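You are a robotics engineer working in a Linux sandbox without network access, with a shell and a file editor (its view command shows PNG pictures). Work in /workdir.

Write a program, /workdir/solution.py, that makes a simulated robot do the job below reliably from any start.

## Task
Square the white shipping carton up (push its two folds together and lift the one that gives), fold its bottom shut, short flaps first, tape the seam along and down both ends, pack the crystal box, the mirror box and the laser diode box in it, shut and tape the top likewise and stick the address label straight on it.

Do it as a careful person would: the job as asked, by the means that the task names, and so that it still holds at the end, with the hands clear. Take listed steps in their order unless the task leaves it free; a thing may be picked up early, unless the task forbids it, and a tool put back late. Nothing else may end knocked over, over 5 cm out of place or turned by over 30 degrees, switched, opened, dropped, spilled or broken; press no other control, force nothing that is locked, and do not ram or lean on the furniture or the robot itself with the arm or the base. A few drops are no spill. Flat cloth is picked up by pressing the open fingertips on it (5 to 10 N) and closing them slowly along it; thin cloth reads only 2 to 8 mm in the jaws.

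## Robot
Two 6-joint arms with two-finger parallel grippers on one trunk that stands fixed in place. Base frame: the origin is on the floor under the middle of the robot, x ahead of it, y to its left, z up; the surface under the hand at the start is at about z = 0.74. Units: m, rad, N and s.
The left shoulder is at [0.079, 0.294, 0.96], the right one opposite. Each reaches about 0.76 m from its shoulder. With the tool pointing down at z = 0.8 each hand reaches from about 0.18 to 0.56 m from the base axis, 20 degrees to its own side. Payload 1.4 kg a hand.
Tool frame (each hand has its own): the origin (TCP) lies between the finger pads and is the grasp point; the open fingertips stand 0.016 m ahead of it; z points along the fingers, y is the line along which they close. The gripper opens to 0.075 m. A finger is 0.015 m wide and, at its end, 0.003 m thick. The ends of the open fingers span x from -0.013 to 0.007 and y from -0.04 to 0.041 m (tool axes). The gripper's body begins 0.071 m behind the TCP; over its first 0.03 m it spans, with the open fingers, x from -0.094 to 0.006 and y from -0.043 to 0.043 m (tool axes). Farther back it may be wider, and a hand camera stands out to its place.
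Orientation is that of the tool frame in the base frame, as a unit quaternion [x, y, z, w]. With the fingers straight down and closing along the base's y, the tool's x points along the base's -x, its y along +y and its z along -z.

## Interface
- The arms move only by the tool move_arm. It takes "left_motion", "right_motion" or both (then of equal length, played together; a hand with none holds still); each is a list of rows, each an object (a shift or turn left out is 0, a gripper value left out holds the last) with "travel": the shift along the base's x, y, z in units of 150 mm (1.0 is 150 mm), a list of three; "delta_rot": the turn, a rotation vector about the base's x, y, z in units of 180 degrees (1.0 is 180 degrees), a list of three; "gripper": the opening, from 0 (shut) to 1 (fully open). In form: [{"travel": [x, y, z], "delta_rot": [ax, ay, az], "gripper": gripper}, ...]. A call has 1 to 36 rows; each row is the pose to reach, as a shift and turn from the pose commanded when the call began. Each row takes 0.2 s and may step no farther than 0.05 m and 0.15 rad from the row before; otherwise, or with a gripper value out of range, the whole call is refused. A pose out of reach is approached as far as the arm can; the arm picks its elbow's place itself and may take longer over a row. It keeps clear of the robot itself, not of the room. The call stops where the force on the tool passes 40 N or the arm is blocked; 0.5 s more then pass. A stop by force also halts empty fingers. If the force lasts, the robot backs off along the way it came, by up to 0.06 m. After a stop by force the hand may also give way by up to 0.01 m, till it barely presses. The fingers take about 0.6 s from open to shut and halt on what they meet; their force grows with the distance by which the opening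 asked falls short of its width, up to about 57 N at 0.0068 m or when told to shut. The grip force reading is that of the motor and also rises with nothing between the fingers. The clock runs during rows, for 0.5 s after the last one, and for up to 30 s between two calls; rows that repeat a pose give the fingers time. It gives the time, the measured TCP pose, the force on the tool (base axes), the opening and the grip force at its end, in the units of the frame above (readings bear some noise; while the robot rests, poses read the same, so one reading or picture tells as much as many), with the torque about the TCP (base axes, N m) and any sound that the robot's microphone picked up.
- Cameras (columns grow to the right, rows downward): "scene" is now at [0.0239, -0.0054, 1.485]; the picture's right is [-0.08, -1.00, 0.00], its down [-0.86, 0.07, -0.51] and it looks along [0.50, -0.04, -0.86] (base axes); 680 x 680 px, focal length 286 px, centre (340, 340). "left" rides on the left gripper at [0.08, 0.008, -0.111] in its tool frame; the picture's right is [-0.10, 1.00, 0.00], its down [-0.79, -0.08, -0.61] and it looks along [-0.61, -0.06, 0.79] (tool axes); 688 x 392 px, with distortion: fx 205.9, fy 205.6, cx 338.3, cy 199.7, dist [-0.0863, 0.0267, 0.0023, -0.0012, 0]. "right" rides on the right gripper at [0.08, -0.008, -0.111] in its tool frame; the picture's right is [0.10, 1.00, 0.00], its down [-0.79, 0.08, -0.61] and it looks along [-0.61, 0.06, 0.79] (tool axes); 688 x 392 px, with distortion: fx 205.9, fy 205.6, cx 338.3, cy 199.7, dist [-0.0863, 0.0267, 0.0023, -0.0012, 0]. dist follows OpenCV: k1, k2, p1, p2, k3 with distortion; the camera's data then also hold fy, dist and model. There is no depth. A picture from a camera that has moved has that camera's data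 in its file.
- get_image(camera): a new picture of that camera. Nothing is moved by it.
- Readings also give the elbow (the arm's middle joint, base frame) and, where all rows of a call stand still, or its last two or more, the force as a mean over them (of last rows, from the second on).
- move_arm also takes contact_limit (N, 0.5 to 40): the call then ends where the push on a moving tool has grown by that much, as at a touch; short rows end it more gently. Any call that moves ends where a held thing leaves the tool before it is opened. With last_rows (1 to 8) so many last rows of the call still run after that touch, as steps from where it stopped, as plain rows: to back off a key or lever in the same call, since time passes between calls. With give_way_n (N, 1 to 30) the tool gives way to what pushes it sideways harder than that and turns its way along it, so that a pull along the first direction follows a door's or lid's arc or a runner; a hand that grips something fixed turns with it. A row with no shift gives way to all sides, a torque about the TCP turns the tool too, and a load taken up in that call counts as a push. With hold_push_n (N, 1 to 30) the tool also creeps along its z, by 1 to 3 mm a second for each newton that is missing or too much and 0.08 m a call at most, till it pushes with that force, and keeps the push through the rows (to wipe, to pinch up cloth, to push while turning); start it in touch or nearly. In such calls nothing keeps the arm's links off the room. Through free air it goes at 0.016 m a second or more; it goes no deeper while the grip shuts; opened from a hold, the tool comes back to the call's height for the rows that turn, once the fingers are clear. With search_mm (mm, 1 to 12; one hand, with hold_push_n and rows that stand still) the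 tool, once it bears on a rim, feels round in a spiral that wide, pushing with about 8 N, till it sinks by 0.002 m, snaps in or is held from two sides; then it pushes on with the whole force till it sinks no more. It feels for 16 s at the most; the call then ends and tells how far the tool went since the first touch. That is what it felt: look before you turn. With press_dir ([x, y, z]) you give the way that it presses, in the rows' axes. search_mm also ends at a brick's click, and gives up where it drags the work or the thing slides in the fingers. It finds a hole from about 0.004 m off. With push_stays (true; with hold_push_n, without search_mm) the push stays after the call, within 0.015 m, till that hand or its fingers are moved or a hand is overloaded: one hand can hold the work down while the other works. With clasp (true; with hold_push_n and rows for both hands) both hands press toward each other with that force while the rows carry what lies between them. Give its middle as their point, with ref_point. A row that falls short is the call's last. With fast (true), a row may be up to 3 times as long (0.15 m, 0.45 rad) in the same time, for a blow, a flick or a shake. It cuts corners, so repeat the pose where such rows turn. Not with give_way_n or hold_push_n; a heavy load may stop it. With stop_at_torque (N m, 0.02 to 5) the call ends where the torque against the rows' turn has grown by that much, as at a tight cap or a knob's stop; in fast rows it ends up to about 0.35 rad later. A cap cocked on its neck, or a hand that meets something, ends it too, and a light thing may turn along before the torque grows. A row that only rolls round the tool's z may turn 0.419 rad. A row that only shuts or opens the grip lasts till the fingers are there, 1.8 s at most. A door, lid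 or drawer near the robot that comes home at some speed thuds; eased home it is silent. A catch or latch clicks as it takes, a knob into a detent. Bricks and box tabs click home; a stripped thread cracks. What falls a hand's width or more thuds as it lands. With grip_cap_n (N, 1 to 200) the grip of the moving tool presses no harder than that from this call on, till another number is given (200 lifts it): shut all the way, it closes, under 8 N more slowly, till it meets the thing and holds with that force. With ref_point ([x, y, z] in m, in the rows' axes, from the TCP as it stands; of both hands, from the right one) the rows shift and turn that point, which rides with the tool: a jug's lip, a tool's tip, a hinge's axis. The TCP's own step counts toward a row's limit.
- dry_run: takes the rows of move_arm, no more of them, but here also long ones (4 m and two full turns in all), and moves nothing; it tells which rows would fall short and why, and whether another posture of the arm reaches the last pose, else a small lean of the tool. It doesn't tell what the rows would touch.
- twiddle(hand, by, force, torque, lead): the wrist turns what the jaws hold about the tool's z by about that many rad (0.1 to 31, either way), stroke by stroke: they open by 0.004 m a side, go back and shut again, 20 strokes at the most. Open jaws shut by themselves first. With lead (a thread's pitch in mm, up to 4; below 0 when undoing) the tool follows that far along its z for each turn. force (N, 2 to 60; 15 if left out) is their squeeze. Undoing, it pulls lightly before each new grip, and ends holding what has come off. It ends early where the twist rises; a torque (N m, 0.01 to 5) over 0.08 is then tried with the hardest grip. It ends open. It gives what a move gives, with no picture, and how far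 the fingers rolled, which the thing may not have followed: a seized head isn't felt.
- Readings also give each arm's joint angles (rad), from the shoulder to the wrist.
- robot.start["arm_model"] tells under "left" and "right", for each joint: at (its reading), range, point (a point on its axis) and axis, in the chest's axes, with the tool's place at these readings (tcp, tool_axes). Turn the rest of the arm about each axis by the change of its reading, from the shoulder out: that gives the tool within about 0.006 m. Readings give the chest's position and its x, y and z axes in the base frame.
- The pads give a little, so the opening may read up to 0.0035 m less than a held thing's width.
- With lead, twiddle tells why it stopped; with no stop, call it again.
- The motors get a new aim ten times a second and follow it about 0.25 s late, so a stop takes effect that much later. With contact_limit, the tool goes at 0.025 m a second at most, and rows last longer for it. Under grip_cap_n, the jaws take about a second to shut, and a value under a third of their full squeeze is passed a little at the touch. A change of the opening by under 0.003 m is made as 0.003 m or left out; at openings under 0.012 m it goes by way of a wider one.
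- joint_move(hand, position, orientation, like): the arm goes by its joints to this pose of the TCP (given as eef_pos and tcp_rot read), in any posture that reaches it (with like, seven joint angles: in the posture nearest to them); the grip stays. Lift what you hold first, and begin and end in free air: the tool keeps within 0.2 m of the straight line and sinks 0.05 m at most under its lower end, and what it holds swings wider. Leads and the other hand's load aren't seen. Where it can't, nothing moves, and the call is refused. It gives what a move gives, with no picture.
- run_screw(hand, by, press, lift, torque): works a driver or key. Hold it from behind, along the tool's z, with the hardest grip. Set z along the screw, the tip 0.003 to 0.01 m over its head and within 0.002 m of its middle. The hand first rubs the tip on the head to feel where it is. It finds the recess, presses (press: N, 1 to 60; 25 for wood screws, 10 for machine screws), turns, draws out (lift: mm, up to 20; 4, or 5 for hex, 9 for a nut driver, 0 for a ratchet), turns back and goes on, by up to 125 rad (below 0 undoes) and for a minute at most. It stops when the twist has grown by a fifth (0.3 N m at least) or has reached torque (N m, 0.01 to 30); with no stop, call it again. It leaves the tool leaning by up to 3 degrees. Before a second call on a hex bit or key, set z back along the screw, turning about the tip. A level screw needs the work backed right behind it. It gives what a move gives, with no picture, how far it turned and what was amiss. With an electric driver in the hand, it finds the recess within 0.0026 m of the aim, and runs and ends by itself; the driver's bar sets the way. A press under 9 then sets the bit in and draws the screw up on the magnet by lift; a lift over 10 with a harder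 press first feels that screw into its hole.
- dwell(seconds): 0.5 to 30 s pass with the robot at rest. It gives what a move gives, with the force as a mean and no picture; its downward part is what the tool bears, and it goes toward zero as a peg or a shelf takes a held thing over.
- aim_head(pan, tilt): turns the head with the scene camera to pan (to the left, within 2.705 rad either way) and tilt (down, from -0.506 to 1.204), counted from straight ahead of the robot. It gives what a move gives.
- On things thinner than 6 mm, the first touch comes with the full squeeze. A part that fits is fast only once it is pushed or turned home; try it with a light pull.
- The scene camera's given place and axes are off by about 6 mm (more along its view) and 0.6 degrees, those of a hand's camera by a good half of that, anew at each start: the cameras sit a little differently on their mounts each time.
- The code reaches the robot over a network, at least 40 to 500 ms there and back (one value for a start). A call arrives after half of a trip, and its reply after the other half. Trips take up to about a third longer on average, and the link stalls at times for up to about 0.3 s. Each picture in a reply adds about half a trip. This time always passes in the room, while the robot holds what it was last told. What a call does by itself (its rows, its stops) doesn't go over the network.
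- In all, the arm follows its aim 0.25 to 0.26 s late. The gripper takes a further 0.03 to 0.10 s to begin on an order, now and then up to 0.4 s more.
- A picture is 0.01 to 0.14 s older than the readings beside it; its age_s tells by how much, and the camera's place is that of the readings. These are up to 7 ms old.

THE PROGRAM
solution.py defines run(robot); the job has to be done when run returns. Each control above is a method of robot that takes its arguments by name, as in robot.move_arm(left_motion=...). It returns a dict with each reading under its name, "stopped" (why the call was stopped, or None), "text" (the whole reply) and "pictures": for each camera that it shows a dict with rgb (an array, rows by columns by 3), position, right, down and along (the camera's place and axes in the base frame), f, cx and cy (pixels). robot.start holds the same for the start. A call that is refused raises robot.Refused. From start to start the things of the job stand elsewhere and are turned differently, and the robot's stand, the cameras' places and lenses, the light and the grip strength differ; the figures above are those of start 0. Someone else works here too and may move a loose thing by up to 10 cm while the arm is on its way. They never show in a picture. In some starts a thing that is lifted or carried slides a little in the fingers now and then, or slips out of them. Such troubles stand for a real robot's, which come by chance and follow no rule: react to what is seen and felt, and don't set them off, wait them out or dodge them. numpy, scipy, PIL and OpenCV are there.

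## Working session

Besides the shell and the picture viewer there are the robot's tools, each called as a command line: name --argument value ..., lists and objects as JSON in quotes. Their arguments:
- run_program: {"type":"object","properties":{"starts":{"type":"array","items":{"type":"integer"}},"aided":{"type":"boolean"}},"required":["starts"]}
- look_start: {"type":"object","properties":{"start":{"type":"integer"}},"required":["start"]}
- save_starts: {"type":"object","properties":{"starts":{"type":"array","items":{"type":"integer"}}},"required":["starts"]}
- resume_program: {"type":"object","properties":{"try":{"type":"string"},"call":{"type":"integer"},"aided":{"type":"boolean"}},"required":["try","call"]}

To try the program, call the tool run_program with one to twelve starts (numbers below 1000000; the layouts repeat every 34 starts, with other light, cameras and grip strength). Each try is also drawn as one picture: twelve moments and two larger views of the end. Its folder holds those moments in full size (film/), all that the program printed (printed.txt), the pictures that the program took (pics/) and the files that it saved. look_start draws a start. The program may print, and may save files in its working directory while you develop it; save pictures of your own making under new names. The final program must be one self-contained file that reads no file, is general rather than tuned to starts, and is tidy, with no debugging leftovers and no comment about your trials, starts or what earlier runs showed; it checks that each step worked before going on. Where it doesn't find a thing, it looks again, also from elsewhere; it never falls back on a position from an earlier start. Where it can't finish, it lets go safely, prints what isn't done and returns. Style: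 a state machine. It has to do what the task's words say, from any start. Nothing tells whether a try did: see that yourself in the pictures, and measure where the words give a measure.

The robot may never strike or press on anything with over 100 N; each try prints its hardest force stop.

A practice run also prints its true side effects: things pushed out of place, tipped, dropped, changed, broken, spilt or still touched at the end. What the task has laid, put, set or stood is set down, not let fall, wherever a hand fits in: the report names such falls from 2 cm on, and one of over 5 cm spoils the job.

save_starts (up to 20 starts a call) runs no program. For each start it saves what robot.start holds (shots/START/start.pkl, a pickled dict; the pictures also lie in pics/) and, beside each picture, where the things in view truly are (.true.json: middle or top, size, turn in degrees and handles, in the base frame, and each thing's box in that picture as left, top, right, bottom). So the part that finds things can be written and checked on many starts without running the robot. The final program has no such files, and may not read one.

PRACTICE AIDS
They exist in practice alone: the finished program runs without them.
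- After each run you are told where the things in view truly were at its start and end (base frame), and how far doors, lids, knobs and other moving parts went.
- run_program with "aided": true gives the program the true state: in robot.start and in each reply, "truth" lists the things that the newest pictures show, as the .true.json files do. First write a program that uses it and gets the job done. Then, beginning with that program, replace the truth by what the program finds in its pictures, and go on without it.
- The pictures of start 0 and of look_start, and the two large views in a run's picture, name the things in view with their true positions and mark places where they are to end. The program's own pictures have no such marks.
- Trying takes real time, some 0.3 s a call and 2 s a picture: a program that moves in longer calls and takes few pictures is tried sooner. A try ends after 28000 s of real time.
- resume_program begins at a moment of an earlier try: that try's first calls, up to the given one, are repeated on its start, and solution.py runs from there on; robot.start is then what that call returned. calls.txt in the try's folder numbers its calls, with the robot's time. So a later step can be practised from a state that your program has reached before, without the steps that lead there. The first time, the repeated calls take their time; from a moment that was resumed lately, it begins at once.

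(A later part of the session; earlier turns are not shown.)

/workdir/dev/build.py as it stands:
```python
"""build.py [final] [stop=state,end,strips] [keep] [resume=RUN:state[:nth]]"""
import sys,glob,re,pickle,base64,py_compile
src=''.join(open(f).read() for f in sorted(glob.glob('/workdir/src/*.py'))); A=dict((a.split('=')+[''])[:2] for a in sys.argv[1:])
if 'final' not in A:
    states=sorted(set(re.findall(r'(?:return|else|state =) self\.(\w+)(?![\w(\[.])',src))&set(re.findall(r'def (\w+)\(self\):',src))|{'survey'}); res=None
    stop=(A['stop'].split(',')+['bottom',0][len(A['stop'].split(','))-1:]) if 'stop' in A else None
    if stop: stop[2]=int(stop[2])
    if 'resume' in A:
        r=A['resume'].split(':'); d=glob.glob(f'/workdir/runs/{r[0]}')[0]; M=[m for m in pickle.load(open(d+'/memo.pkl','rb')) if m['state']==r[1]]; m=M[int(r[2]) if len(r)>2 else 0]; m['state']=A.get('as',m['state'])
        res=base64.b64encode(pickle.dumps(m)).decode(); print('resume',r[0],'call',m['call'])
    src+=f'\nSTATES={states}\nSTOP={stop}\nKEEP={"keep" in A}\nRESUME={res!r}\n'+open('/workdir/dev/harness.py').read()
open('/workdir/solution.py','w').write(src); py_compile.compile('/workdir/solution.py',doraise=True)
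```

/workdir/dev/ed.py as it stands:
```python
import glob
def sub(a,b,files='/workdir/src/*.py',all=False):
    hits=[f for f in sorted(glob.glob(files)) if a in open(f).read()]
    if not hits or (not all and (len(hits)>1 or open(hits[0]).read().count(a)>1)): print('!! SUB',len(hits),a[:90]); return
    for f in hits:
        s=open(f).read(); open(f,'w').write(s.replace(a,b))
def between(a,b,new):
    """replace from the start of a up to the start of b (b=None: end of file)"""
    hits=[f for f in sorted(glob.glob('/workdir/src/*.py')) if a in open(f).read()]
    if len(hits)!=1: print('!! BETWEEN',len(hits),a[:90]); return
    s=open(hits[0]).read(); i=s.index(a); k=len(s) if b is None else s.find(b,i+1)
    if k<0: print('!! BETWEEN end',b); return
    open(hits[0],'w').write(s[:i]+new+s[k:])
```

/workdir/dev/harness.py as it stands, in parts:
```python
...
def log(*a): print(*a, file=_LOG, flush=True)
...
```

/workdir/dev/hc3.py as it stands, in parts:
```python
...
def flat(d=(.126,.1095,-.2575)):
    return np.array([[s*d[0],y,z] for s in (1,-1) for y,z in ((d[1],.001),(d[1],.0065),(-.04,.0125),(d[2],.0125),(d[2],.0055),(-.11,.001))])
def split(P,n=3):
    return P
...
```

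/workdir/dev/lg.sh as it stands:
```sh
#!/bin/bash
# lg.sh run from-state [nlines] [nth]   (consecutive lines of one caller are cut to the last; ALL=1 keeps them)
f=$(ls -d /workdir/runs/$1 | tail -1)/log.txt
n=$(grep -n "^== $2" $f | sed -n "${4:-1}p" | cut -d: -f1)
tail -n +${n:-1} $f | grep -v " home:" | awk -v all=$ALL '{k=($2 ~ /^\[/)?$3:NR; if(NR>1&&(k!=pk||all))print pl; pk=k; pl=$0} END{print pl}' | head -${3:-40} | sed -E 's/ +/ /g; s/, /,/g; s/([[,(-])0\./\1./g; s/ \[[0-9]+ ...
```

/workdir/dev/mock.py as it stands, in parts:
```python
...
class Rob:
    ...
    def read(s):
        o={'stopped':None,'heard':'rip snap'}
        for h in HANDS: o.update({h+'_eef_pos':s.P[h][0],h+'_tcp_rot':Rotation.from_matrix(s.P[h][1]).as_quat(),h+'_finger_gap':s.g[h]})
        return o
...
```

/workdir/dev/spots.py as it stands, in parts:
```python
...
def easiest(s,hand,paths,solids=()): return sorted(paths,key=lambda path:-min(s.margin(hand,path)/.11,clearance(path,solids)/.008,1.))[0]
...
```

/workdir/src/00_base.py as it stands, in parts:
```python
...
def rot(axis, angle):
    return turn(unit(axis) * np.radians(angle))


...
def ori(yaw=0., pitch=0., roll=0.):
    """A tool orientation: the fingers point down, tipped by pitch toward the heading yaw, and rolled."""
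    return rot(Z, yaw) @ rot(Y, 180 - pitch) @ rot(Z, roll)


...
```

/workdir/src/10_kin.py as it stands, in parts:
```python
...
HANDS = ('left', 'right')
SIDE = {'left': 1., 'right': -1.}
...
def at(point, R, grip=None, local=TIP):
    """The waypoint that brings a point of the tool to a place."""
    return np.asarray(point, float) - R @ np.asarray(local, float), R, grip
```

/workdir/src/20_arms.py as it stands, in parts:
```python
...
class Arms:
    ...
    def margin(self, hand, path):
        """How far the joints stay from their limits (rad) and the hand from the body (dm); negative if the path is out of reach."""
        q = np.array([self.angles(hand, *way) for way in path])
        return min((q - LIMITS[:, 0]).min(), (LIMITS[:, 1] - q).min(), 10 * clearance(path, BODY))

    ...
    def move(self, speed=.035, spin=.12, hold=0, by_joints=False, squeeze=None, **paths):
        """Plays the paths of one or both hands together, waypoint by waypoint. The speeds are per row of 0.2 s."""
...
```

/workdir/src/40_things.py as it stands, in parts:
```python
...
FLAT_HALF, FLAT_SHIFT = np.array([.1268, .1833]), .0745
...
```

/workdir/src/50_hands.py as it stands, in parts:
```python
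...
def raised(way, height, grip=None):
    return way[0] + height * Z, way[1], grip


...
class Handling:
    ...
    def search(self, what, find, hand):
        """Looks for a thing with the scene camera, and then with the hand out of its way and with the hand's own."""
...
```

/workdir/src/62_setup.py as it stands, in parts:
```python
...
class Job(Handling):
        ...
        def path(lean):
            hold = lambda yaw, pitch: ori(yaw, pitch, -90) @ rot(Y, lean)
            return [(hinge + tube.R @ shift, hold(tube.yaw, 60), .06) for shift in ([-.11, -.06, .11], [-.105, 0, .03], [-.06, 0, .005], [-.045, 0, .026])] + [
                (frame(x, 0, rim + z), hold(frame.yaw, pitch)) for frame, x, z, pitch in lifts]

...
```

resume_program --try "133_start36" --call 74 --aided true

```text
start 36: the program ran to its end; ended at 235 s after 82 calls; force stops 0; side effects: none; picture: runs/134_start36/film.png
truly, at the start (base frame, m): crystal box middle [0.487, 0.108, 0.757], turned 2.0 degrees; white shipping carton inside top [0.414, -0.269, 0.818], turned -132.0 degrees; mirror box middle [0.476, -0.053, 0.757], turned -175.0 degrees; laser diode box middle [0.346, -0.086, 0.755], turned -66.0 degrees; address label middle [0.57, -0.101, 0.815], turned -139.0 degrees; white shipping carton back bottom flap middle [0.281, -0.351, 0.751], turned to 0.0 degrees (shut 90.0, open 0.0); white shipping carton back wall middle [0.347, -0.41, 0.751], turned to 178.0 degrees (shut 90.0, open 0.0); white shipping carton right bottom flap middle [0.261, -0.379, 0.744], turned to -0.0 degrees (shut 90.0, open 0.0); white shipping carton front bottom flap middle [0.382, -0.239, 0.742], turned to 0.0 degrees (shut 90.0, open 0.0); white shipping carton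 left bottom flap middle [0.408, -0.216, 0.748], turned to 0.0 degrees (shut 90.0, open 0.0); white shipping carton left wall middle [0.471, -0.273, 0.748], turned to 2.0 degrees (shut 90.0, open 0.0); white shipping carton back top flap middle [0.413, -0.47, 0.751], turned to 0.0 degrees (shut 90.0, open 0.0); white shipping carton front top flap middle [0.514, -0.358, 0.742], turned to 0.0 degrees (shut 90.0, open 0.0); white shipping carton left top flap middle [0.534, -0.329, 0.748], turned to 0.0 degrees (shut 90.0, open 0.0); leaflet middle [0.446, -0.637, 0.873], turned -136.0 degrees; label feeder middle [0.587, -0.12, 0.777], turned -139.0 degrees
truly, at the end (base frame, m): crystal box middle [0.48, 0.092, 0.757], turned 89.0 degrees; white shipping carton inside top [0.304, -0.09, 0.819], turned -133.0 degrees; mirror box middle [0.539, 0.204, 0.757], turned -126.0 degrees; laser diode box middle [0.603, 0.116, 0.755], turned -82.0 degrees; address label middle [0.57, -0.101, 0.815], turned -139.0 degrees; red tape gun middle [0.013, -0.526, 0.769], turned -30.0 degrees; white shipping carton right top flap middle [0.273, -0.314, 0.744], turned to -0.1 degrees (shut 90.0, open 0.0); leaflet middle [0.446, -0.637, 0.873], turned -136.0 degrees; white shipping carton back top flap middle [0.3, -0.291, 0.751], turned to 0.5 degrees (shut 90.0, open 0.0); white shipping carton back wall middle [0.235, -0.23, 0.751], turned to 178.0 degrees (shut 90.0, open 0.0); white shipping carton right bottom flap middle [0.149, -0.198, 0.744], turned to -0.0 degrees (shut 90.0, open 0.0); white shipping carton back bottom flap middle [0.17, -0.17, 0.751], turned to 0.0 degrees (shut 90.0, open 0.0); white shipping carton left bottom flap middle [0.298, -0.037, 0.748],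 turned to 0.4 degrees (shut 90.0, open 0.0); white shipping carton front top flap middle [0.402, -0.181, 0.742], turned to 0.0 degrees (shut 90.0, open 0.0)
truly, parts that move: white shipping carton back bottom flap turns from 90 (shut) to 0 (open) degrees: 0 at the start, 0 to 0 on the way, 0 at the end; white shipping carton back wall turns from 90 (shut) to 0 (open) degrees: 178 at the start, 178 to 178 on the way, 178 at the end; white shipping carton right bottom flap turns from 90 (shut) to 0 (open) degrees: -0 at the start, -0 to -0 on the way, -0 at the end; white shipping carton front bottom flap turns from 90 (shut) to 0 (open) degrees: 0 at the start, 0 to 0 on the way, -0 at the end; white shipping carton left bottom flap turns from 90 (shut) to 0 (open) degrees: 0 at the start, 0 to 0.4 on the way, 0.4 at the end; white shipping carton left wall turns from 90 (shut) to 0 (open) degrees: 2 at the start, 2 to 2 on the way, 2 at the end; white shipping carton back top flap turns from 90 (shut) to 0 (open) degrees: 0 at the start, 0 to 0.5 on the way, 0.5 at the end; white shipping carton front top flap turns from 90 (shut) to 0 (open) degrees: 0 at the start, 0 to 0 on the way, 0 at the end
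slide_flat: the left hand cannot reach there
slide_flat: the left hand cannot reach there
slide_flat: the left hand cannot reach there
slide_flat: the left hand cannot reach there
slide_flat: the left hand cannot reach there
slide_flat: the left hand cannot reach there
slide_flat: the left hand cannot reach there
Not done: slide_flat (bottom) and all that follows it.
```

```bash
cd /workdir && cat dev/sum.sh; dev/sum.sh 134
```

```text
#!/bin/bash
# sum.sh RUNPREFIX : one line of states per start
for d in /workdir/runs/$1*; do echo "## $(basename $d): $(grep '^==\|^!!' $d/log.txt | sed -E 's/^== ([a-z_]+) .*/\1/; s/^!! [a-z_]+ (Failed)?/!!/' | sed -E 's/check_/c_/; s/fold_short_flaps/short/; s/fold_long_flaps/long/; s/turn_carton/turn/' | cut -c1-70 | uniq -c | awk '{c=$1; $1=""; printf "%s%s", $0, (c>1?"x"c:"")}' | sed 's/survey make_room turn_gun slide_flatx2 square_up/START/; s/tape c_tape turnx3 tape c_tape/TAPED/g; s/tip_over c_tipped stand_up c_standing/TIPPED/; s/pack c_packing pack c_packing pack c_packing/PACKED/; s/return_gunx2 stick_label c_label/FINISHED/')"; grep -h "taped\|askew" $d/log.txt | awk '{printf "%s %.2f %.2f; ", $1,$2,$3} END{print ""}'; done
## 134_start36:  clear_gun slide_flatx2 !!('the left hand cannot reach there') slide_flat !!('the left hand cannot reach there') slide_flat !!('the left hand cannot reach there') slide_flat !!('the left hand cannot reach there') slide_flat !!('the left hand cannot reach there') slide_flat !!('the left hand cannot reach there') slide_flat !!('the left hand cannot reach there')
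```

```bash
cd /workdir && cat > /tmp/e.py <<'E'
import sys; sys.path.insert(0,'dev')
from ed import *
between("        paths, across = {}, rot(Z, self.spot.yaw + 22","        arms.move(by_joints=True, **{h: path[:1] for h, path in paths.items()})",'''
        def strokes(hand, angle, bias):
            s, across = SIDE[hand], rot(Z, self.spot.yaw + bias - angle / 2) @ Y
            across *= min(.15, (FLAT_HALF / (abs(across @ flat.R)[:2] + 1e-6)).min() - .025)
            tips = [flat.p + t * (target.p - flat.p) + rot(Z, t * angle) @ across * s + (.009 - .003 * s) * Z for t in np.linspace(0, 1, 6)]
            return [[raised(at(tips[0], R), .08, 0.)] + [at(tip, R) for tip in tips]
                    for R in (ori(-yaw * s, pitch) for yaw in (35, 55, 75, 90) for pitch in (10, 17, 25, 35, 45))]

        plan = max(((share * angle, bias) for share in (1, .6) for bias in (22, 10, 0, -10)),
                   key=lambda plan: min(.02, *(max(arms.margin(h, path) for path in strokes(h, *plan)) for h in HANDS)))
        paths = {h: arms.easiest(h, strokes(h, *plan)) for h in HANDS}
''')
E
python3 /tmp/e.py; python3 dev/build.py resume=134_start36:slide_flat:1 stop=tip_over
```

```text
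resume 134_start36 call 93
```

resume_program --try "134_start36" --call 93 --aided true

```text
start 36: the program ran to its end; ended at 941 s after 426 calls; force stops 0; side effects: none; picture: runs/135_start36/film.png
truly, at the start (base frame, m): crystal box middle [0.487, 0.108, 0.757], turned 2.0 degrees; white shipping carton inside top [0.414, -0.269, 0.818], turned -132.0 degrees; mirror box middle [0.476, -0.053, 0.757], turned -175.0 degrees; laser diode box middle [0.346, -0.086, 0.755], turned -66.0 degrees; address label middle [0.57, -0.101, 0.815], turned -139.0 degrees; white shipping carton back bottom flap middle [0.281, -0.351, 0.751], turned to 0.0 degrees (shut 90.0, open 0.0); white shipping carton back wall middle [0.347, -0.41, 0.751], turned to 178.0 degrees (shut 90.0, open 0.0); white shipping carton right bottom flap middle [0.261, -0.379, 0.744], turned to -0.0 degrees (shut 90.0, open 0.0); white shipping carton front bottom flap middle [0.382, -0.239, 0.742], turned to 0.0 degrees (shut 90.0, open 0.0); white shipping carton left bottom flap middle [0.408, -0.216, 0.748], turned to 0.0 degrees (shut 90.0, open 0.0); white shipping carton left wall middle [0.471, -0.273, 0.748], turned to 2.0 degrees (shut 90.0, open 0.0); white shipping carton back top flap middle [0.413, -0.47, 0.751], turned to 0.0 degrees (shut 90.0, open 0.0); white shipping carton front top flap middle [0.514, -0.358, 0.742], turned to 0.0 degrees (shut 90.0, open 0.0); white shipping carton left top flap middle [0.534, -0.329, 0.748], turned to 0.0 degrees (shut 90.0, open 0.0); leaflet middle [0.446, -0.637, 0.873], turned -136.0 degrees; label feeder middle [0.587, -0.12, 0.777], turned -139.0 degrees
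truly, at the end (base frame, m): white shipping carton middle [0.45, -0.095, 0.866], turned 90.0 degrees; crystal box middle [0.48, 0.092, 0.757], turned 89.0 degrees; white shipping carton inside top [0.374, -0.095, 0.911], turned 90.0 degrees; mirror box middle [0.539, 0.204, 0.757], turned -126.0 degrees; laser diode box middle [0.603, 0.116, 0.755], turned -82.0 degrees; address label middle [0.57, -0.101, 0.815], turned -139.0 degrees; red tape gun middle [0.271, -0.538, 0.769], turned -116.0 degrees; white shipping carton left wall middle [0.374, -0.206, 0.866], turned to 89.0 degrees (shut 90.0, open 0.0); white shipping carton right wall middle [0.373, 0.018, 0.866], turned to 89.0 degrees (shut 90.0, open 0.0); leaflet middle [0.458, -0.67, 0.873], turned -135.0 degrees; white shipping carton left bottom flap middle [0.374, -0.168, 0.913], turned to 90.0 degrees (shut 90.0, open 0.0); white shipping carton right bottom flap middle [0.373, -0.02, 0.913], turned to 90.0 degrees (shut 90.0, open 0.0); white shipping carton left top flap middle [0.374, -0.205, 0.782], turned to 1.3 degrees (shut 90.0, open 0.0); white shipping carton back bottom flap middle [0.335, -0.093, 0.917], turned to 90.3 degrees (shut 90.0, open 0.0); white shipping carton back wall middle [0.297, -0.093, 0.866], turned to 91.0 degrees (shut 90.0, open 0.0); white shipping carton front bottom flap middle [0.412, -0.095, 0.917], turned to 90.2 degrees (shut 90.0, open 0.0)
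truly, parts that move: white shipping carton back bottom flap turns from 90 (shut) to 0 (open) degrees: 0 at the start, -22.1 to 90.3 on the way, 90.3 at the end; white shipping carton back wall turns from 90 (shut) to 0 (open) degrees: 178 at the start, 45 to 178 on the way, 91 at the end; white shipping carton right bottom flap turns from 90 (shut) to 0 (open) degrees: -0 at the start, -0 to 105.5 on the way, 90 at the end; white shipping carton front bottom flap turns from 90 (shut) to 0 (open) degrees: 0 at the start, -36.2 to 90.3 on the way, 90.2 at the end; white shipping carton left bottom flap turns from 90 (shut) to 0 (open) degrees: 0 at the start, -0.5 to 102.8 on the way, 90 at the end; white shipping carton left wall turns from 90 (shut) to 0 (open) degrees: 2 at the start, 2 to 135 on the way, 89 at the end; white shipping carton back top flap turns from 90 (shut) to 0 (open) degrees: 0 at the start, -0.2 to 1.8 on the way, 0.1 at the end; white shipping carton front top flap turns from 90 (shut) to 0 (open) degrees: 0 at the start, -4.8 to 4.3 on the way, 1.1 at the end
fold_long_flaps: a flap does not go down
tape: the arm was stopped (stopped in row 26 (right hand): the held thing left the tool; the commanded pose is now the measured one)
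tape: the arm was stopped (stopped in row 4 (right hand): the held thing left the tool; the commanded pose is now the measured one)
The job is at its end.
```

```bash
cd /workdir && dev/sum.sh 135
```

```text
## 135_start36:  slide_flatx5 square_up c_square stand_up c_standing short long !!('a flap does not go down') long tape c_tape turnx3 tape !!('the arm was stopped (stopped in row 26 (right hand): the held thin c_tape tape !!('the arm was stopped (stopped in row 4 (right hand): the held thing c_tape tape c_tape tip_over
taped 1.00 1.00; taped 0.33 0.00; taped 0.33 0.00; taped 1.00 1.00; 
```

```bash
cd /workdir && grep "find_flat" runs/135_start36/log.txt | head; ALL=1 dev/lg.sh 135_start36 'fold_long_flaps' 60 | grep -v ODD | cut -c1-170 | tail -42
```

```text
  ? find_flat (0.287,-0.173,-42.6) 
  ? find_flat (0.266,-0.172,-25.6) 
  ? find_flat (0.280,-0.178,-11.9) 
  ? find_flat (0.344,-0.172,0.3) 
  ? find_flat (0.364,-0.172,-0.2) 
  ? find_flat (0.364,-0.172,-0.2) 
 237 :1449 l e[1,1,-1] F[0,-1,0] g3 | C[.287,-.067,.866] y-90 t90 w87 bab=22 leb=88 rib=104
 238 :1449 l e[1,1,1] F[0,-1,0] g3 | C[.286,-.067,.867] y-90 t89 rz0.866 w87 bab=34 leb=88 rib=104
 239 :1449 l e[0,0,2] F[0,-1,0] g3 | C[.286,-.067,.867] y-90 t89 rz0.866 w87 bab=47 leb=88 rib=104
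 240 :1450 l e[1,3,0] F[2,-3,-4] g3 | C[.285,-.067,.867] y-89 t90 rz0.866 w88 bab=52 leb=87 rib=104
 241 :1451 r e[-2,2,-1] F[0,-2,1] g0 m19 | C[.285,-.067,.866] y-89 t90 w88 bab=52 leb=86 rib=89
 242 :1452 r e[-1,-1,0] F[0,0,0] g0 | C[.285,-.067,.866] y-89 t90 w88 bab=52 leb=86 rib=89
 243 :1402 l e[0,-2,10] F[1,-1,-4] g3 m6 LAG50 | C[.284,-.068,.866] y-91 t87 w87 bab=70 leb=88 rib=89 frb=-34 frt=-5
 244 :1454 r e[8,-4,2] F[-1,1,-5] g0 | C[.282,-.068,.866] y-91 t88 w87 bab=71 leb=88 rib=89 frb=-36
 245 :1455 l e[-2,0,7] F[3,-3,-1] g29 m13 | C[.256,-.067,.866] y-91 t90 w88 bab=49 leb=85 rib=89 frb=-16
 246 :1456 l e[0,-4,8] F[-1,3,0] g29 m12 | C[.248,-.021,.868] y-97 t87 rz0.866 w88 bab=45 leb=84 rib=89 frb=-16
 247 :1402 r e[-15,-24,-30] a10 F[0,0,-1] g0 | C[.24,-.009,.866] y-103 t87 w88 bab=44 leb=84 rib=89 frb=-16 let=3
!! fold_long_flaps Failed('a flap does not go down')
 248 :895 r e[0,0,0] F[0,0,0] g0 | C[.24,-.009,.866] y-103 t87 w88 bab=44 leb=84 rib=89 frb=-16 let=3
 249 :898 r e[0,0,0] F[0,0,0] g12 | C[.237,-.004,.866] y-106 t87 w88 bab=44 leb=84 rib=89 frb=-16 let=3
 250 :900 r e[0,0,-2] F[0,0,1] g12 m12 | C[.241,-.011,.866] y-102 t87 w88 bab=44 leb=84 rib=89 frb=-16
 252 :895 l e[-1,-1,1] F[0,0,0] g28 m11 | C[.242,-.011,.866] y-101 t88 w87 bab=44 leb=84 rib=89 frb=-16
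 253 :898 l e[0,-1,1] F[0,0,0] g40 m11 | C[.243,-.013,.866] y-101 t88 w87 bab=40 leb=83 rib=88 frb=-16
 254 :900 l e[0,0,-3] F[-1,1,0] g40 m14 | C[.246,-.021,.866] y-95 t90 w87 bab=36 leb=82 rib=88 frb=-16
== fold_long_flaps bottom call 255 t 446 | C[.246,-.021,.866] y-95 t90 w87 bab=36 leb=82 rib=88 frb=-16
 ? find_carton 0.175 long ones up True ('(.323,-.031,-5.1)',87.2) T(.322,-.028,-5.0)
 257 :1289 l e[-1,1,-1] F[0,0,0] g60 r e[1,-1,-1] F[0,0,1] g60 | C[.246,-.021,.866] y-95 t90 w87 bab=36 leb=82 rib=88 frb=-16
 258 :1290 l e[0,0,2] F[0,0,-1] g60 r e[2,3,8] F[1,0,-2] g60 | C[.246,-.021,.866] y-95 t90 w87 bab=37 leb=82 rib=88 frb=-16
 259 :1291 l e[0,0,1] F[0,0,-1] g20 r e[2,2,7] F[1,0,-2] g20 | C[.246,-.021,.866] y-95 t90 w87 bab=36 leb=82 rib=88 frb=-16
 260 :1292 l e[0,0,1] F[0,0,0] g3 r e[-1,1,0] F[0,0,0] g0 | C[.248,-.021,.867] y-95 t90 rz0.866 w87 bab=36 leb=82 rib=88 frb=-12
 261 :1293 l e[-1,0,1] F[0,0,-1] g3 r e[0,-1,0] F[0,0,0] g0 | C[.296,-.093,.867] y-90 t90 rz0.866 w87 bab=35 leb=82 rib=88 frb=-12
 262 :1294 l e[0,0,1] F[0,0,-1] g50 r e[1,-1,1] F[0,0,0] g50 | C[.292,-.092,.866] y-91 t90 w87 bab=35 leb=82 rib=88 frb=-12
 263 :1295 l e[2,0,-4] F[-1,0,1] g50 r e[0,2,-3] F[0,0,1] g50 | C[.292,-.092,.866] y-91 t90 w87 bab=35 leb=82 rib=88 frb=-12
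 ? find_carton 0.175 long ones up True ('(.369,-.094,-.7)',87.5) T(.368,-.093,-1.0)
 266 :1443 l e[0,2,0] F[0,0,0] g0 r e[-1,0,-2] F[0,0,1] g0 m19 | C[.292,-.092,.866] y-91 t90 w87 bab=35 leb=82 rib=88 frb=-12
 267 :1444 r e[3,1,-2] F[-1,-1,1] g0 m19 | C[.292,-.092,.866] y-91 t90 w87 bab=35 leb=82 rib=88 frb=-12
 268 :1445 l e[1,-1,2] F[0,0,-1] g0 r e[0,0,2] F[0,1,-1] g0 m13 | C[.292,-.092,.866] y-91 t90 w87 bab=35 leb=82 rib=88 frb=-12
 269 :1445 l e[-1,0,1] F[0,0,-1] g0 r e[0,1,1] F[0,0,0] g0 m13 | C[.292,-.092,.866] y-91 t90 w87 bab=35 leb=82 rib=88 frb=-12
 270 :1445 l e[2,-3,8] F[0,-1,-3] g0 r e[0,0,0] F[0,0,0] g0 m13 | C[.293,-.096,.866] y-91 t90 w89 bab=35 leb=98 rib=86 frb=-12
 271 :1445 l e[3,-1,7] F[0,-1,-4] g0 r e[0,0,1] F[0,1,-1] g0 m13 | C[.293,-.096,.866] y-91 t90 w89 bab=35 leb=98 rib=86 frb=-12
 272 :1447 r e[4,-2,3] F[0,2,-2] g0 m11 | C[.293,-.096,.866] y-91 t90 w89 bab=35 leb=99 rib=91 frb=-12
 273 :1447 r e[2,0,1] F[-1,2,-2] g0 m6 | C[.293,-.096,.866] y-91 t90 w89 bab=35 leb=99 rib=95 frb=-12
 274 :1447 r e[1,1,3] F[-1,2,-2] g0 m6 | C[.293,-.096,.866] y-91 t90 w89 bab=35 leb=99 rib=99 frb=-12
 275 :1448 l e[1,0,-2] F[0,0,1] g0 | C[.293,-.096,.866] y-91 t90 w89 bab=35 leb=85 rib=99 frb=-12
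 276 :1449 l e[-1,2,1] F[0,-1,-1] g50 | C[.293,-.096,.866] y-91 t90 w89 bab=35 leb=85 rib=99 frb=-12
 277 :1449 l e[0,0,2] F[0,0,0] g50 | C[.293,-.096,.866] y-91 t90 w89 bab=35 leb=85 rib=99 frb=-12
 278 :1449 l e[0,0,-1] F[0,0,0] g50 | C[.293,-.096,.866] y-91 t90 w89 bab=35 leb=85 rib=99 frb=-12
 279 :1449 l e[0,0,-1] F[0,0,0] g50 | C[.293,-.096,.866] y-91 t90 w89 bab=35 leb=85 rib=99 frb=-12
```

```bash
cd /workdir && ALL=1 dev/lg.sh 135_start36 'tape' 45 | grep -v ODD | cut -c1-170 | head -42; cat dev/lg.sh
```

```text
== tape bottom call 313 t 561 | C[.295,-.096,.866] y-91 t90 w89 bab=52 leb=88 rib=88 frb=46
 ? find_gun ('(-.075,-.492,329.6)',True) T(.371,-.097,-1.0)
 ? find_gun ('(-.075,-.492,329.6)',True) T(.371,-.097,-1.0)
 dry ["row 3 (row 3: the arm would meet the robot's body; short by 0.24 m and 0.96 rad; another p"]
 dry ["row 3 (row 3: the arm would meet the robot's body; short by 0.219 m and 0.89 rad; another "]
 dry []
 320 :865 r e[2,3,2] F[-1,0,-2] g75 m18 | C[.295,-.096,.866] y-91 t90 w89 bab=52 leb=88 rib=88 frb=46
 321 :866 r e[2,1,0] F[-1,0,0] g75 m17 | C[.295,-.096,.866] y-91 t90 w89 bab=52 leb=88 rib=88 frb=46
 ? refine (-.075,-.494,329.1) T(.371,-.097,-1.0)
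 323 :871 r e[-1,-2,11] F[-5,1,-10] g52 m15 | C[.295,-.096,.866] y-91 t90 w89 bab=52 leb=88 rib=88 frb=46
 324 :874 r e[-2,-1,11] F[-5,1,-10] g22 m15 | C[.295,-.096,.866] y-91 t90 w89 bab=52 leb=88 rib=88 frb=46
 325 :1197 r e[0,2,-1] F[2,-1,4] g22 m15 H[-85,15,-23] gf52 | C[.295,-.096,.866] y-91 t90 w89 bab=52 leb=88 rib=88 frb=46
 326 :1198 r e[-3,-12,-1] F[1,1,0] g22 H[-91,17,10] gf52 | C[.295,-.096,.866] y-91 t90 w89 bab=52 leb=88 rib=88 frb=46
 327 :1200 r e[11,-4,25] F[4,4,-14] g22 H[-85,16,-15] gf52 | C[.295,-.096,.866] y-91 t90 w89 bab=52 leb=88 rib=88 frb=46
 328 :886 r e[6,-4,13] F[2,3,-8] g44 | C[.295,-.096,.866] y-91 t90 w89 bab=52 leb=88 rib=88 frb=46
 329 :887 r e[-1,2,-3] F[-1,-1,2] g44 | C[.295,-.096,.866] y-91 t90 w89 bab=52 leb=88 rib=88 frb=46
 ? find_gun ('(.328,-.433,239.3)',True) T(.371,-.097,-1.0)
 ? find_carton 0.175 loose False ('(.372,-.096,-.8)',90.0) T(.371,-.097,-1.0)
 333 :1491 l e[-1,2,-2] F[0,0,0] g0 r e[1,0,1] F[0,0,0] g0 m18 | C[.295,-.096,.866] y-91 t90 w89 bab=52 leb=88 rib=88 frb=46
 334 :1492 l e[0,0,0] F[0,0,0] g0 r e[2,-1,-4] F[0,0,1] g0 | C[.295,-.096,.866] y-91 t90 w89 bab=52 leb=88 rib=88 frb=46
 335 :1402 l e[-4,5,1] F[1,-2,-8] g0 r e[-3,-5,0] F[0,1,-8] g0 | C[.295,-.096,.866] y-91 t90 w89 bab=90 leb=90 rib=90 frb=90
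 336 :1495 l e[-4,4,1] F[1,-2,-9] g0 LAG53 | C[.295,-.096,.866] y-91 t90 w89 bab=90 leb=90 rib=90 frb=90
 337 :1496 l e[-2,7,0] F[1,-2,-11] g40 LAG60 | C[.295,-.096,.866] y-91 t90 w89 bab=90 leb=90 rib=90 frb=90
 338 :1497 r e[-1,1,0] F[0,0,0] g0 m4 | C[.294,-.096,.866] y-91 t90 w89 bab=90 leb=90 rib=90 frb=90
 ? find_gun ('(.328,-.433,239.4)',True) T(.370,-.097,-1.0)
 341 :865 r e[1,-1,2] F[0,0,-1] g75 | C[.294,-.096,.866] y-91 t90 w89 bab=90 leb=90 rib=90 frb=90
 342 :866 r e[2,-1,3] F[0,-1,-1] g75 | C[.294,-.096,.866] y-91 t90 w89 bab=90 leb=90 rib=90 frb=90
 ? refine (.327,-.437,238.3) T(.370,-.097,-1.0)
 344 :871 r e[3,1,3] F[-1,-1,-2] g52 | C[.294,-.096,.866] y-91 t90 w89 bab=90 leb=90 rib=90 frb=90
 345 :874 r e[2,2,2] F[0,-1,-2] g22 | C[.294,-.096,.866] y-91 t90 w89 bab=90 leb=90 rib=90 frb=90
 ? find_carton 0.175 shut False ('(.371,-.097,-1.3)',90.0) T(.370,-.097,-1.0)
 347 :1550 r e[-5,-1,0] F[0,-1,5] g22 H[82,-18,29] gf52 | C[.294,-.096,.866] y-91 t90 w89 bab=90 leb=90 rib=90 frb=90
 348 :1552 r e[3,5,0] F[-1,-1,4] g22 H[81,-15,27] gf52 | C[.294,-.096,.866] y-91 t90 w89 bab=90 leb=90 rib=90 frb=90
 held (array([-8.,3.,27.]),array([-.1,.7,-1.1]))
 350 :1527 r e[2,4,2] F[-1,-1,4] g22 H[81,-15,28] gf52 | C[.294,-.096,.866] y-91 t90 w89 bab=90 leb=90 rib=90 frb=90
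 roll [ 0. 16. 28.] 0 [5. 8. 3.] -12.0 [-5. -8. -3.] 
 351 :1527 r e[3,4,5] F[-1,-1,3] g22 H[82,-13,28] gf52 | C[.294,-.096,.866] y-91 t90 w89 bab=90 leb=90 rib=90 frb=90
 roll [ 0. 16. 28.] 0 [3. 2. 4.] -12.0 [ -7. -10. -7.] 
 352 :1527 r e[-1,0,-9] F[-1,0,3] g22 H[81,-14,28] gf52 | C[.294,-.096,.866] y-91 t90 w89 bab=90 leb=90 rib=90 frb=90
 roll [ 0. 16. 28.] 1.5 [-15. -15. 0.] 6.0 [ 2. -1. -7.] 
 353 :1527 r e[1,0,2] F[0,0,1] g22 H[81,-13,27] gf52 rip | C[.294,-.096,.866] y-91 t90 w89 bab=90 leb=90 rib=90 frb=90
 roll [ 0. 16. 11.] 2 [ 3. -1. 0.] 11.0 [ 0. -. -7.] rip
#!/bin/bash
# lg.sh run from-state [nlines] [nth]   (consecutive lines of one caller are cut to the last; ALL=1 keeps them)
f=$(ls -d /workdir/runs/$1 | tail -1)/log.txt
n=$(grep -n "^== $2" $f | sed -n "${4:-1}p" | cut -d: -f1)
tail -n +${n:-1} $f | grep -v " home:" | awk -v all=$ALL '{k=($2 ~ /^\[/)?$3:NR; if(NR>1&&(k!=pk||all))print pl; pk=k; pl=$0} END{print pl}' | head -${3:-40} | sed -E 's/ +/ /g; s/, /,/g; s/([[,(-])0\./\1./g; s/ \[[0-9]+\] [a-z_]+:/ :/; s/<[a-z_]+:[0-9]+//; s/ a[0-4] / /g; s/ m[2-9][0-9]//g; s/ t0 / /' | cut -c1-170
```

View /workdir/runs/135_start36/film.png

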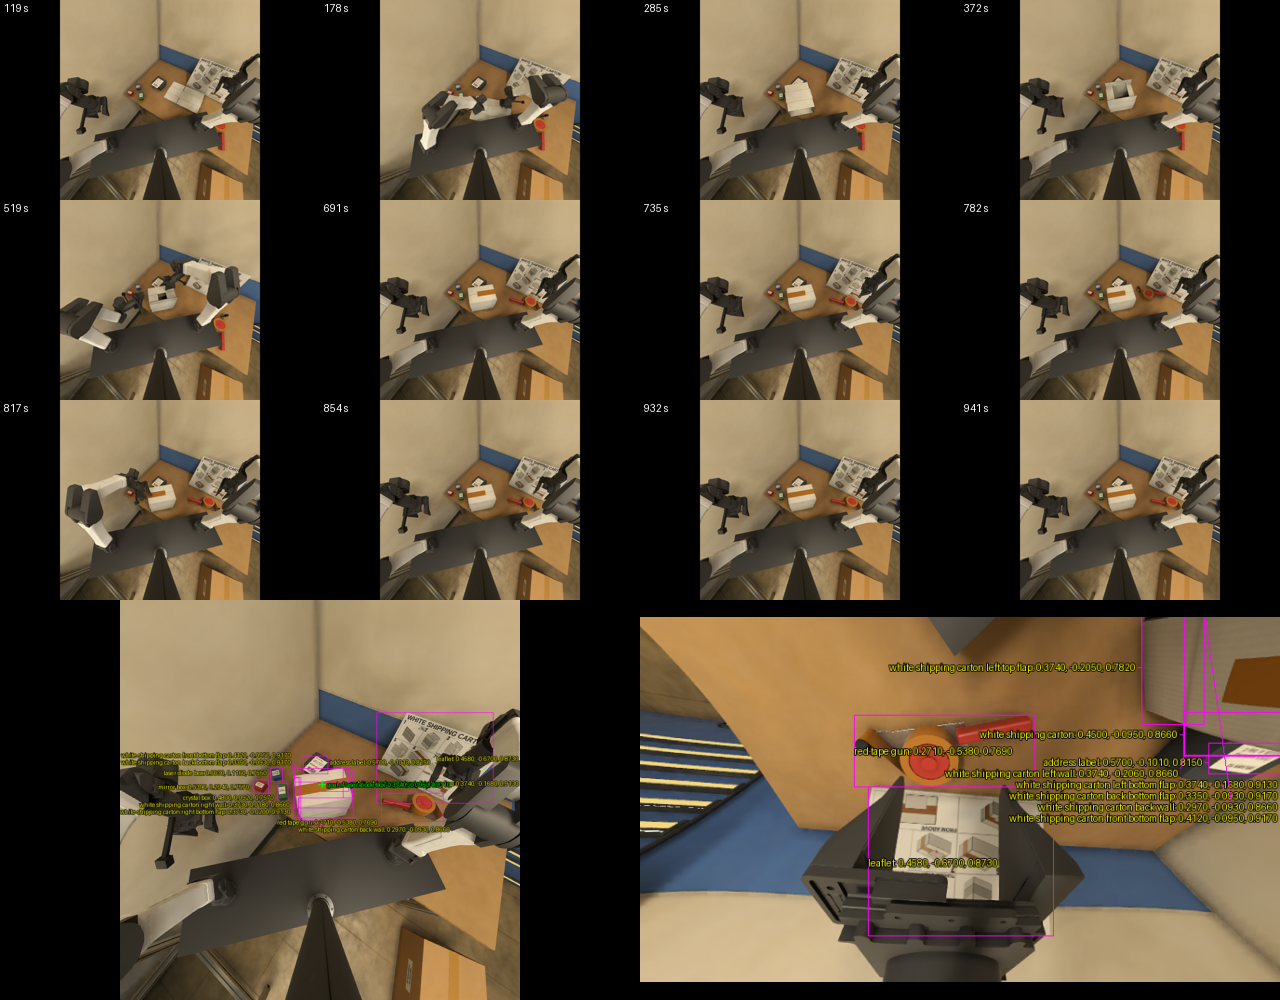

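```bash
cd /workdir && grep -n "^==" runs/135_start36/log.txt | tail -9 | cut -c1-60; ALL=1 dev/lg.sh 135_start36 'tape' 200 2 | grep -v "ODD\|roll" | cut -d'|' -f1 | cut -c1-150 | head -56 | grep -v ":1527" ; echo; for r in 127_start55 127_start56 127_start59; do dev/lg.sh $r 'fold_long_flaps' 30 | grep -v ODD | grep -A3 -m1 "LAG\|frb=-" | cut -c1-150; done
```

```text
339:== turn_carton bottom call 395 t 719 | C[0.395, -0.164, 
346:== turn_carton bottom call 401 t 735 | C[0.449, -0.093, 
348:== tape bottom call 402 t 735 | C[0.449, -0.093, 0.866] 
371:== check_tape bottom call 423 t 773 | C[0.449, -0.093, 0
376:== tape bottom call 428 t 782 | C[0.449, -0.093, 0.866] 
412:== check_tape bottom call 463 t 845 | C[0.449, -0.093, 0
417:== tape bottom call 468 t 854 | C[0.45, -0.094, 0.866] y
487:== check_tape bottom call 514 t 932 | C[0.45, -0.094, 0.
492:== tip_over bottom call 519 t 941 | C[0.45, -0.095, 0.86
== tape bottom call 402 t 735 
 ? find_gun ('(.308,-.435,240.2)',True) T(.372,-.093,180.0)
 ? find_carton 0.175 shut False ('(.373,-.090,.0)',90.0) T(.372,-.093,180.0)
 405 :1481 l e[-1,1,0] F[0,0,0] g60 
 406 :1482 l e[0,8,-1] F[0,-3,-10] g60 
 ? find_gun ('(.308,-.435,240.2)',True) T(.372,-.093,180.0)
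 408 :865 r e[0,-1,1] F[0,0,-1] g74 
 409 :866 r e[2,-1,0] F[0,0,0] g74 
 ? refine (.307,-.438,240.3) T(.372,-.093,180.0)
 411 :871 r e[2,1,2] F[0,-1,-2] g51 
 412 :874 r e[1,1,1] F[0,-1,-1] g22 
 ? find_carton 0.175 shut False ('(.373,-.090,.1)',90.0) T(.372,-.093,180.0)
 414 :1550 r e[-7,-3,1] F[0,0,6] g22 H[83,-17,28] gf52 
 415 :1552 r e[0,0,0] F[0,0,0] g0 thud stopped in row 26 (right hand): the held thing left the tool; the commanded pose is now the measured one 
!! tape Failed('the arm was stopped (stopped in row 26 (right hand): the held thing left the tool; the commanded pose is now the measured one)')
 416 :895 r e[0,0,0] F[0,0,0] g0 
 417 :898 r e[0,0,0] F[0,0,0] g12 
 418 :900 r e[0,0,0] F[0,0,0] g12 
 420 :895 l e[0,0,-1] F[0,0,0] g60 
 421 :898 l e[0,0,-1] F[0,0,0] g72 
 422 :900 l e[0,1,-7] F[0,1,2] g72 
== check_tape bottom call 423 t 773 
 ? find_carton 0.175 loose False ('(.373,-.090,.4)',90.0) T(.372,-.093,180.0)
 426 :1572 r e[0,-2,4] F[0,1,-2] g75 
 taped 0.3333333432674408 0.0
== tape bottom call 428 t 782 
 ? find_gun ('(.378,-.515,69.4)',True) T(.372,-.093,180.0)
 ? find_gun ('(.378,-.515,69.4)',True) T(.372,-.093,180.0)
 431 :865 r e[-2,-1,2] F[0,0,-1] g75 m13 
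 432 :866 r e[0,-1,5] F[0,0,-2] g75 m13 
 ? refine (.382,-.510,70.7) T(.372,-.093,180.0)
 434 :871 r e[0,0,2] F[0,0,-1] g52 m13 
 435 :874 r e[-1,1,1] F[0,0,-1] g22 m13 
 436 :1197 r e[0,5,-4] F[0,1,5] g22 m13 H[-76,16,19] gf53 
 438 :1198 r e[-4,-2,-2] F[-1,-1,5] g22 H[-82,17,5] gf52 
 439 :1200 r e[-2,9,-1] F[0,-1,1] g22 H[-82,17,6] gf52 
 440 :886 r e[-2,2,-1] F[0,0,1] g44 
 441 :887 r e[-2,4,-3] F[0,0,2] g44 
 ? find_gun ('(.313,-.419,238.6)',True) T(.372,-.093,180.0)
 ? find_carton 0.175 shut False ('(.373,-.091,.0)',90.0) T(.372,-.093,180.0)
 445 :1481 l e[-3,4,-4] F[0,-1,0] g60 
 446 :1482 l e[0,11,-1] F[0,-4,-10] g60 
 ? find_gun ('(.313,-.419,238.6)',True) T(.372,-.093,180.0)
 448 :865 r e[-1,0,2] F[0,-1,-1] g75 
 449 :866 r e[0,1,1] F[0,-1,-1] g75 
 ? refine (.311,-.423,238.3) T(.372,-.093,180.0)
 451 :871 r e[1,0,0] F[0,0,0] g52 
 452 :874 r e[1,0,0] F[0,0,0] g22 
 ? find_carton 0.175 shut False ('(.373,-.091,.2)',90.0) T(.372,-.093,180.0)
 454 :1550 r e[-5,-2,1] F[0,-1,5] g22 H[81,-17,26] gf52 
 455 :1552 r e[0,0,0] F[0,0,0] g0 H[13,11,134] gf28 stopped in row 4 (right hand): the held thing left the tool; the commanded pose is now the measure
!! tape Failed('the arm was stopped (stopped in row 4 (right hand): the held thing left the tool; the commanded pose is now the measured one)')
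 456 :895 r e[0,0,0] F[0,0,0] g0 H[13,11,135] gf27 
 457 :898 r e[0,0,0] F[0,0,0] g12 
 458 :900 r e[-1,-2,-2] F[1,1,2] g12 m7 
 460 :895 l e[1,1,-1] F[0,0,0] g60 
```

```bash
cd /workdir && dev/lg.sh 135_start36 'fold_long_flaps' 12 | grep -v ODD | cut -c1-170; ALL=1 dev/lg.sh 135_start36 'fold_long_flaps' 22 | grep -v ODD | cut -c1-170 | sed -n 6,17p; grep -h END runs/135_start36/log.txt | cut -c1-250;  for r in 127_start55 127_start56 127_start59; do dev/lg.sh $r 'fold_long_flaps' 13 | grep -v ODD | sed -n '2p;8p;12p' | cut -c1-150; done
```

```text
== fold_long_flaps bottom call 219 t 372 | C[.291,-.085,.866] y-90 t90 w89 leb=50 rib=47
 ? find_carton 0.175 long ones up True ('(.368,-.085,-.2)',89.1) T(.367,-.085,.0)
 221 :1443 l e[-1,3,-1] F[0,-1,0] g0 r e[-1,1,0] F[0,0,0] g0 | C[.291,-.085,.866] y-90 t90 w89 leb=50 rib=47
 222 :1444 r e[1,0,0] F[0,0,0] g0 m17 | C[.291,-.085,.866] y-90 t90 w89 leb=50 rib=47
 226 :1445 l e[2,-5,2] F[0,0,-4] g0 r e[2,1,5] F[0,1,-2] g0 m11 | C[.291,-.085,.866] y-90 t90 w89 leb=102 rib=70
 229 :1447 r e[0,2,1] F[0,2,-3] g0 m4 | C[.29,-.064,.866] y-91 t90 w87 leb=103 rib=105
 230 :1448 l e[1,-1,0] F[0,0,0] g0 | C[.29,-.064,.866] y-91 t90 w87 leb=88 rib=106
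 239 :1449 l e[0,0,2] F[0,-1,0] g3 | C[.286,-.067,.867] y-90 t89 rz0.866 w87 bab=47 leb=88 rib=104
 240 :1450 l e[1,3,0] F[2,-3,-4] g3 | C[.285,-.067,.867] y-89 t90 rz0.866 w88 bab=52 leb=87 rib=104
 241 :1451 r e[-2,2,-1] F[0,-2,1] g0 m19 | C[.285,-.067,.866] y-89 t90 w88 bab=52 leb=86 rib=89
 242 :1452 r e[-1,-1,0] F[0,0,0] g0 | C[.285,-.067,.866] y-89 t90 w88 bab=52 leb=86 rib=89
 243 :1402 l e[0,-2,10] F[1,-1,-4] g3 m6 LAG50 | C[.284,-.068,.866] y-91 t87 w87 bab=70 leb=88 rib=89 frb=-34 frt=-5
 224 :1445 l e[2,-4,9] F[0,-1,-3] g0 r e[-2,1,0] F[0,0,-1] g0 m11 | C[.291,-.085,.866] y-90 t90 w89 leb=68 rib=47
 225 :1445 l e[3,-6,8] F[0,-1,-4] g0 r e[2,2,3] F[0,0,-1] g0 m11 | C[.291,-.085,.866] y-90 t90 w89 leb=95 rib=54
 226 :1445 l e[2,-5,2] F[0,0,-4] g0 r e[2,1,5] F[0,1,-2] g0 m11 | C[.291,-.085,.866] y-90 t90 w89 leb=102 rib=70
 227 :1447 r e[2,-4,4] F[0,4,-3] g0 m9 | C[.291,-.084,.866] y-90 t90 w89 leb=102 rib=90
 228 :1447 r e[-1,-1,0] F[0,4,-3] g0 m4 | C[.29,-.064,.866] y-91 t90 w87 leb=101 rib=98
 229 :1447 r e[0,2,1] F[0,2,-3] g0 m4 | C[.29,-.064,.866] y-91 t90 w87 leb=103 rib=105
 230 :1448 l e[1,-1,0] F[0,0,0] g0 | C[.29,-.064,.866] y-91 t90 w87 leb=88 rib=106
 231 :1449 l e[0,0,1] F[0,0,0] g51 | C[.29,-.064,.866] y-91 t90 w87 leb=88 rib=105
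 232 :1449 l e[0,2,4] F[0,-2,-1] g51 | C[.29,-.064,.866] y-91 t90 w87 leb=88 rib=105
 233 :1449 l e[0,0,-1] F[0,-1,-1] g51 | C[.29,-.064,.866] y-91 t90 w87 leb=88 rib=105
 234 :1449 l e[1,1,-3] F[0,-1,0] g51 | C[.29,-.064,.866] y-91 t90 w87 leb=88 rib=105
 235 :1449 l e[1,-1,-3] F[0,0,0] g3 | C[.289,-.067,.866] y-91 t90 w87 leb=88 rib=104
END C[0.45, -0.095, 0.866] y90 t90 w89 bab=90 leb=90 rib=90 frb=90 {'left': [0.0, 0.4, -0.3, 1.3, -0.2, 2.5, 6.5, -0.6, 0.0], 'right': [-0.5, -0.9, 0.7, -0.0, 2.2, 1.7, 2.9, -4.1, -4.2]}
 ? find_carton 0.175 long ones up True ('(.413,-.085,-.1)',88.1) T(.414,-.083,.0)
 158 :1358 l e[-1,-1,3] F[-1,-1,0] g3 | C[.334,-.081,.866] y-89 t88 rz0.868 w87 bab=46 leb=84 rib=99
 162 :1311 l e[1,2,-4] F[-1,0,-3] g3 m13 | C[.335,-.078,.866] y-89 t90 w87 bab=75 leb=88 rib=89
 ? find_carton 0.175 long ones up True ('(.406,-.078,-2.4)',87.6) T(.406,-.076,-2.0)
 165 :1358 l e[0,0,2] F[0,-1,-1] g3 | C[.327,-.072,.866] y-91 t89 rz0.868 w88 bab=48 leb=85 rib=100
 169 :1311 l e[0,2,-3] F[1,-1,-3] g3 m17 | C[.325,-.069,.866] y-91 t90 w87 bab=76 leb=88 rib=89
 ? find_carton 0.175 long ones up True ('(.408,-.076,.7)',88.3) T(.407,-.075,1.0)
 160 :1358 l e[0,-1,2] F[-1,0,0] g3 | C[.33,-.074,.862] y-89 t88 rz0.865 w87 bab=46 leb=84 rib=98
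 164 :1311 l e[2,1,0] F[0,0,-3] g3 m16 | C[.333,-.073,.862] y-89 t88 rz0.864 w87 bab=74 leb=88 rib=89
```

```bash
cd /workdir && cat > dev/kl.py <<'E'
import glob,re,sys
for f in sorted(glob.glob('/workdir/runs/*/log.txt')):
    r=f.split('/')[-2]
    if int(r[:3])<int(sys.argv[1]): continue
    o=[]
    for sec in open(f).read().split('\n== ')[0:]:
        if not sec.startswith('fold_long'): continue
        L=[l for l in sec.split('\n') if re.search(r'\] (fold_long|bend)',l) and 'C[' in l]
        if len(L)<22: continue
        c=[[float(v) for v in re.search(r'C\[(.*?)\]',l).group(1).split(',')] for l in L]
        neg=min([int(v) for l in L for v in re.findall(r'=(-\d+)',l)]+[0])
        o.append(f"{sec.split()[1][0]}{(c[9][1]-c[0][1])*1e3:.0f}/{(c[22][1]-c[0][1])*1e3:.0f}"+(f'({neg})' if neg<-12 else '')+('!!' if '!!' in sec else ''))
    if o: print(r[:3]+'_'+r[9:],*o,end='; ')
E
python3 dev/kl.py 93
```

```text
093_0 b0/2 t0/0; 093_11 b0/1 t0/-1; 094_18 b0/4 t0/0; 094_4 b0/4 t0/0; 094_7 b1/3; 094_9 b-27/-61(-38)!!; 096_21 b9/4(-56)!! b38/33(-31)!! b25/22(-31)!!; 096_31 b1/6 t0/2; 096_7 b0/3 t0/2; 096_9 b5/8; 097_21 b1/5; 102_35 b0/3 t0/0; 102_37 b2/3 t0/-1; 102_39 b0/2 t0/-1; 102_40 b1/1 t0/-1; 105_46 b0/2; 105_48 b0/2 t0/1; 105_60 b1/1 t0/-2; 105_74 b11/-8(-18)!!; 105_83 b0/1 t0/0; 105_92 b0/3 t0/4; 110_74 b1/1; 111_126 b0/2 t0/0; 111_43 b1/3 t0/0; 111_44 b0/1 t0/-2; 111_47 b0/2 t0/0; 111_82 b1/2 t0/-1; 117_42 b2/-1 t0/1; 117_43 b1/3 t0/-1; 117_50 b6/7 t0/4; 117_51 b0/0 t0/-1; 117_53 b0/1 t0/-3; 117_54 b1/-3 t0/1; 127_55 b1/5!! b34/29 t0/3; 127_56 b1/4 t0/1; 127_57 b0/1 t0/0; 127_59 b1/3 t0/-1; 127_61 b1/1 t0/-1; 127_62 b0/1 t0/1; 135_36 b21/17(-36)!! b-4/-4; 
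```

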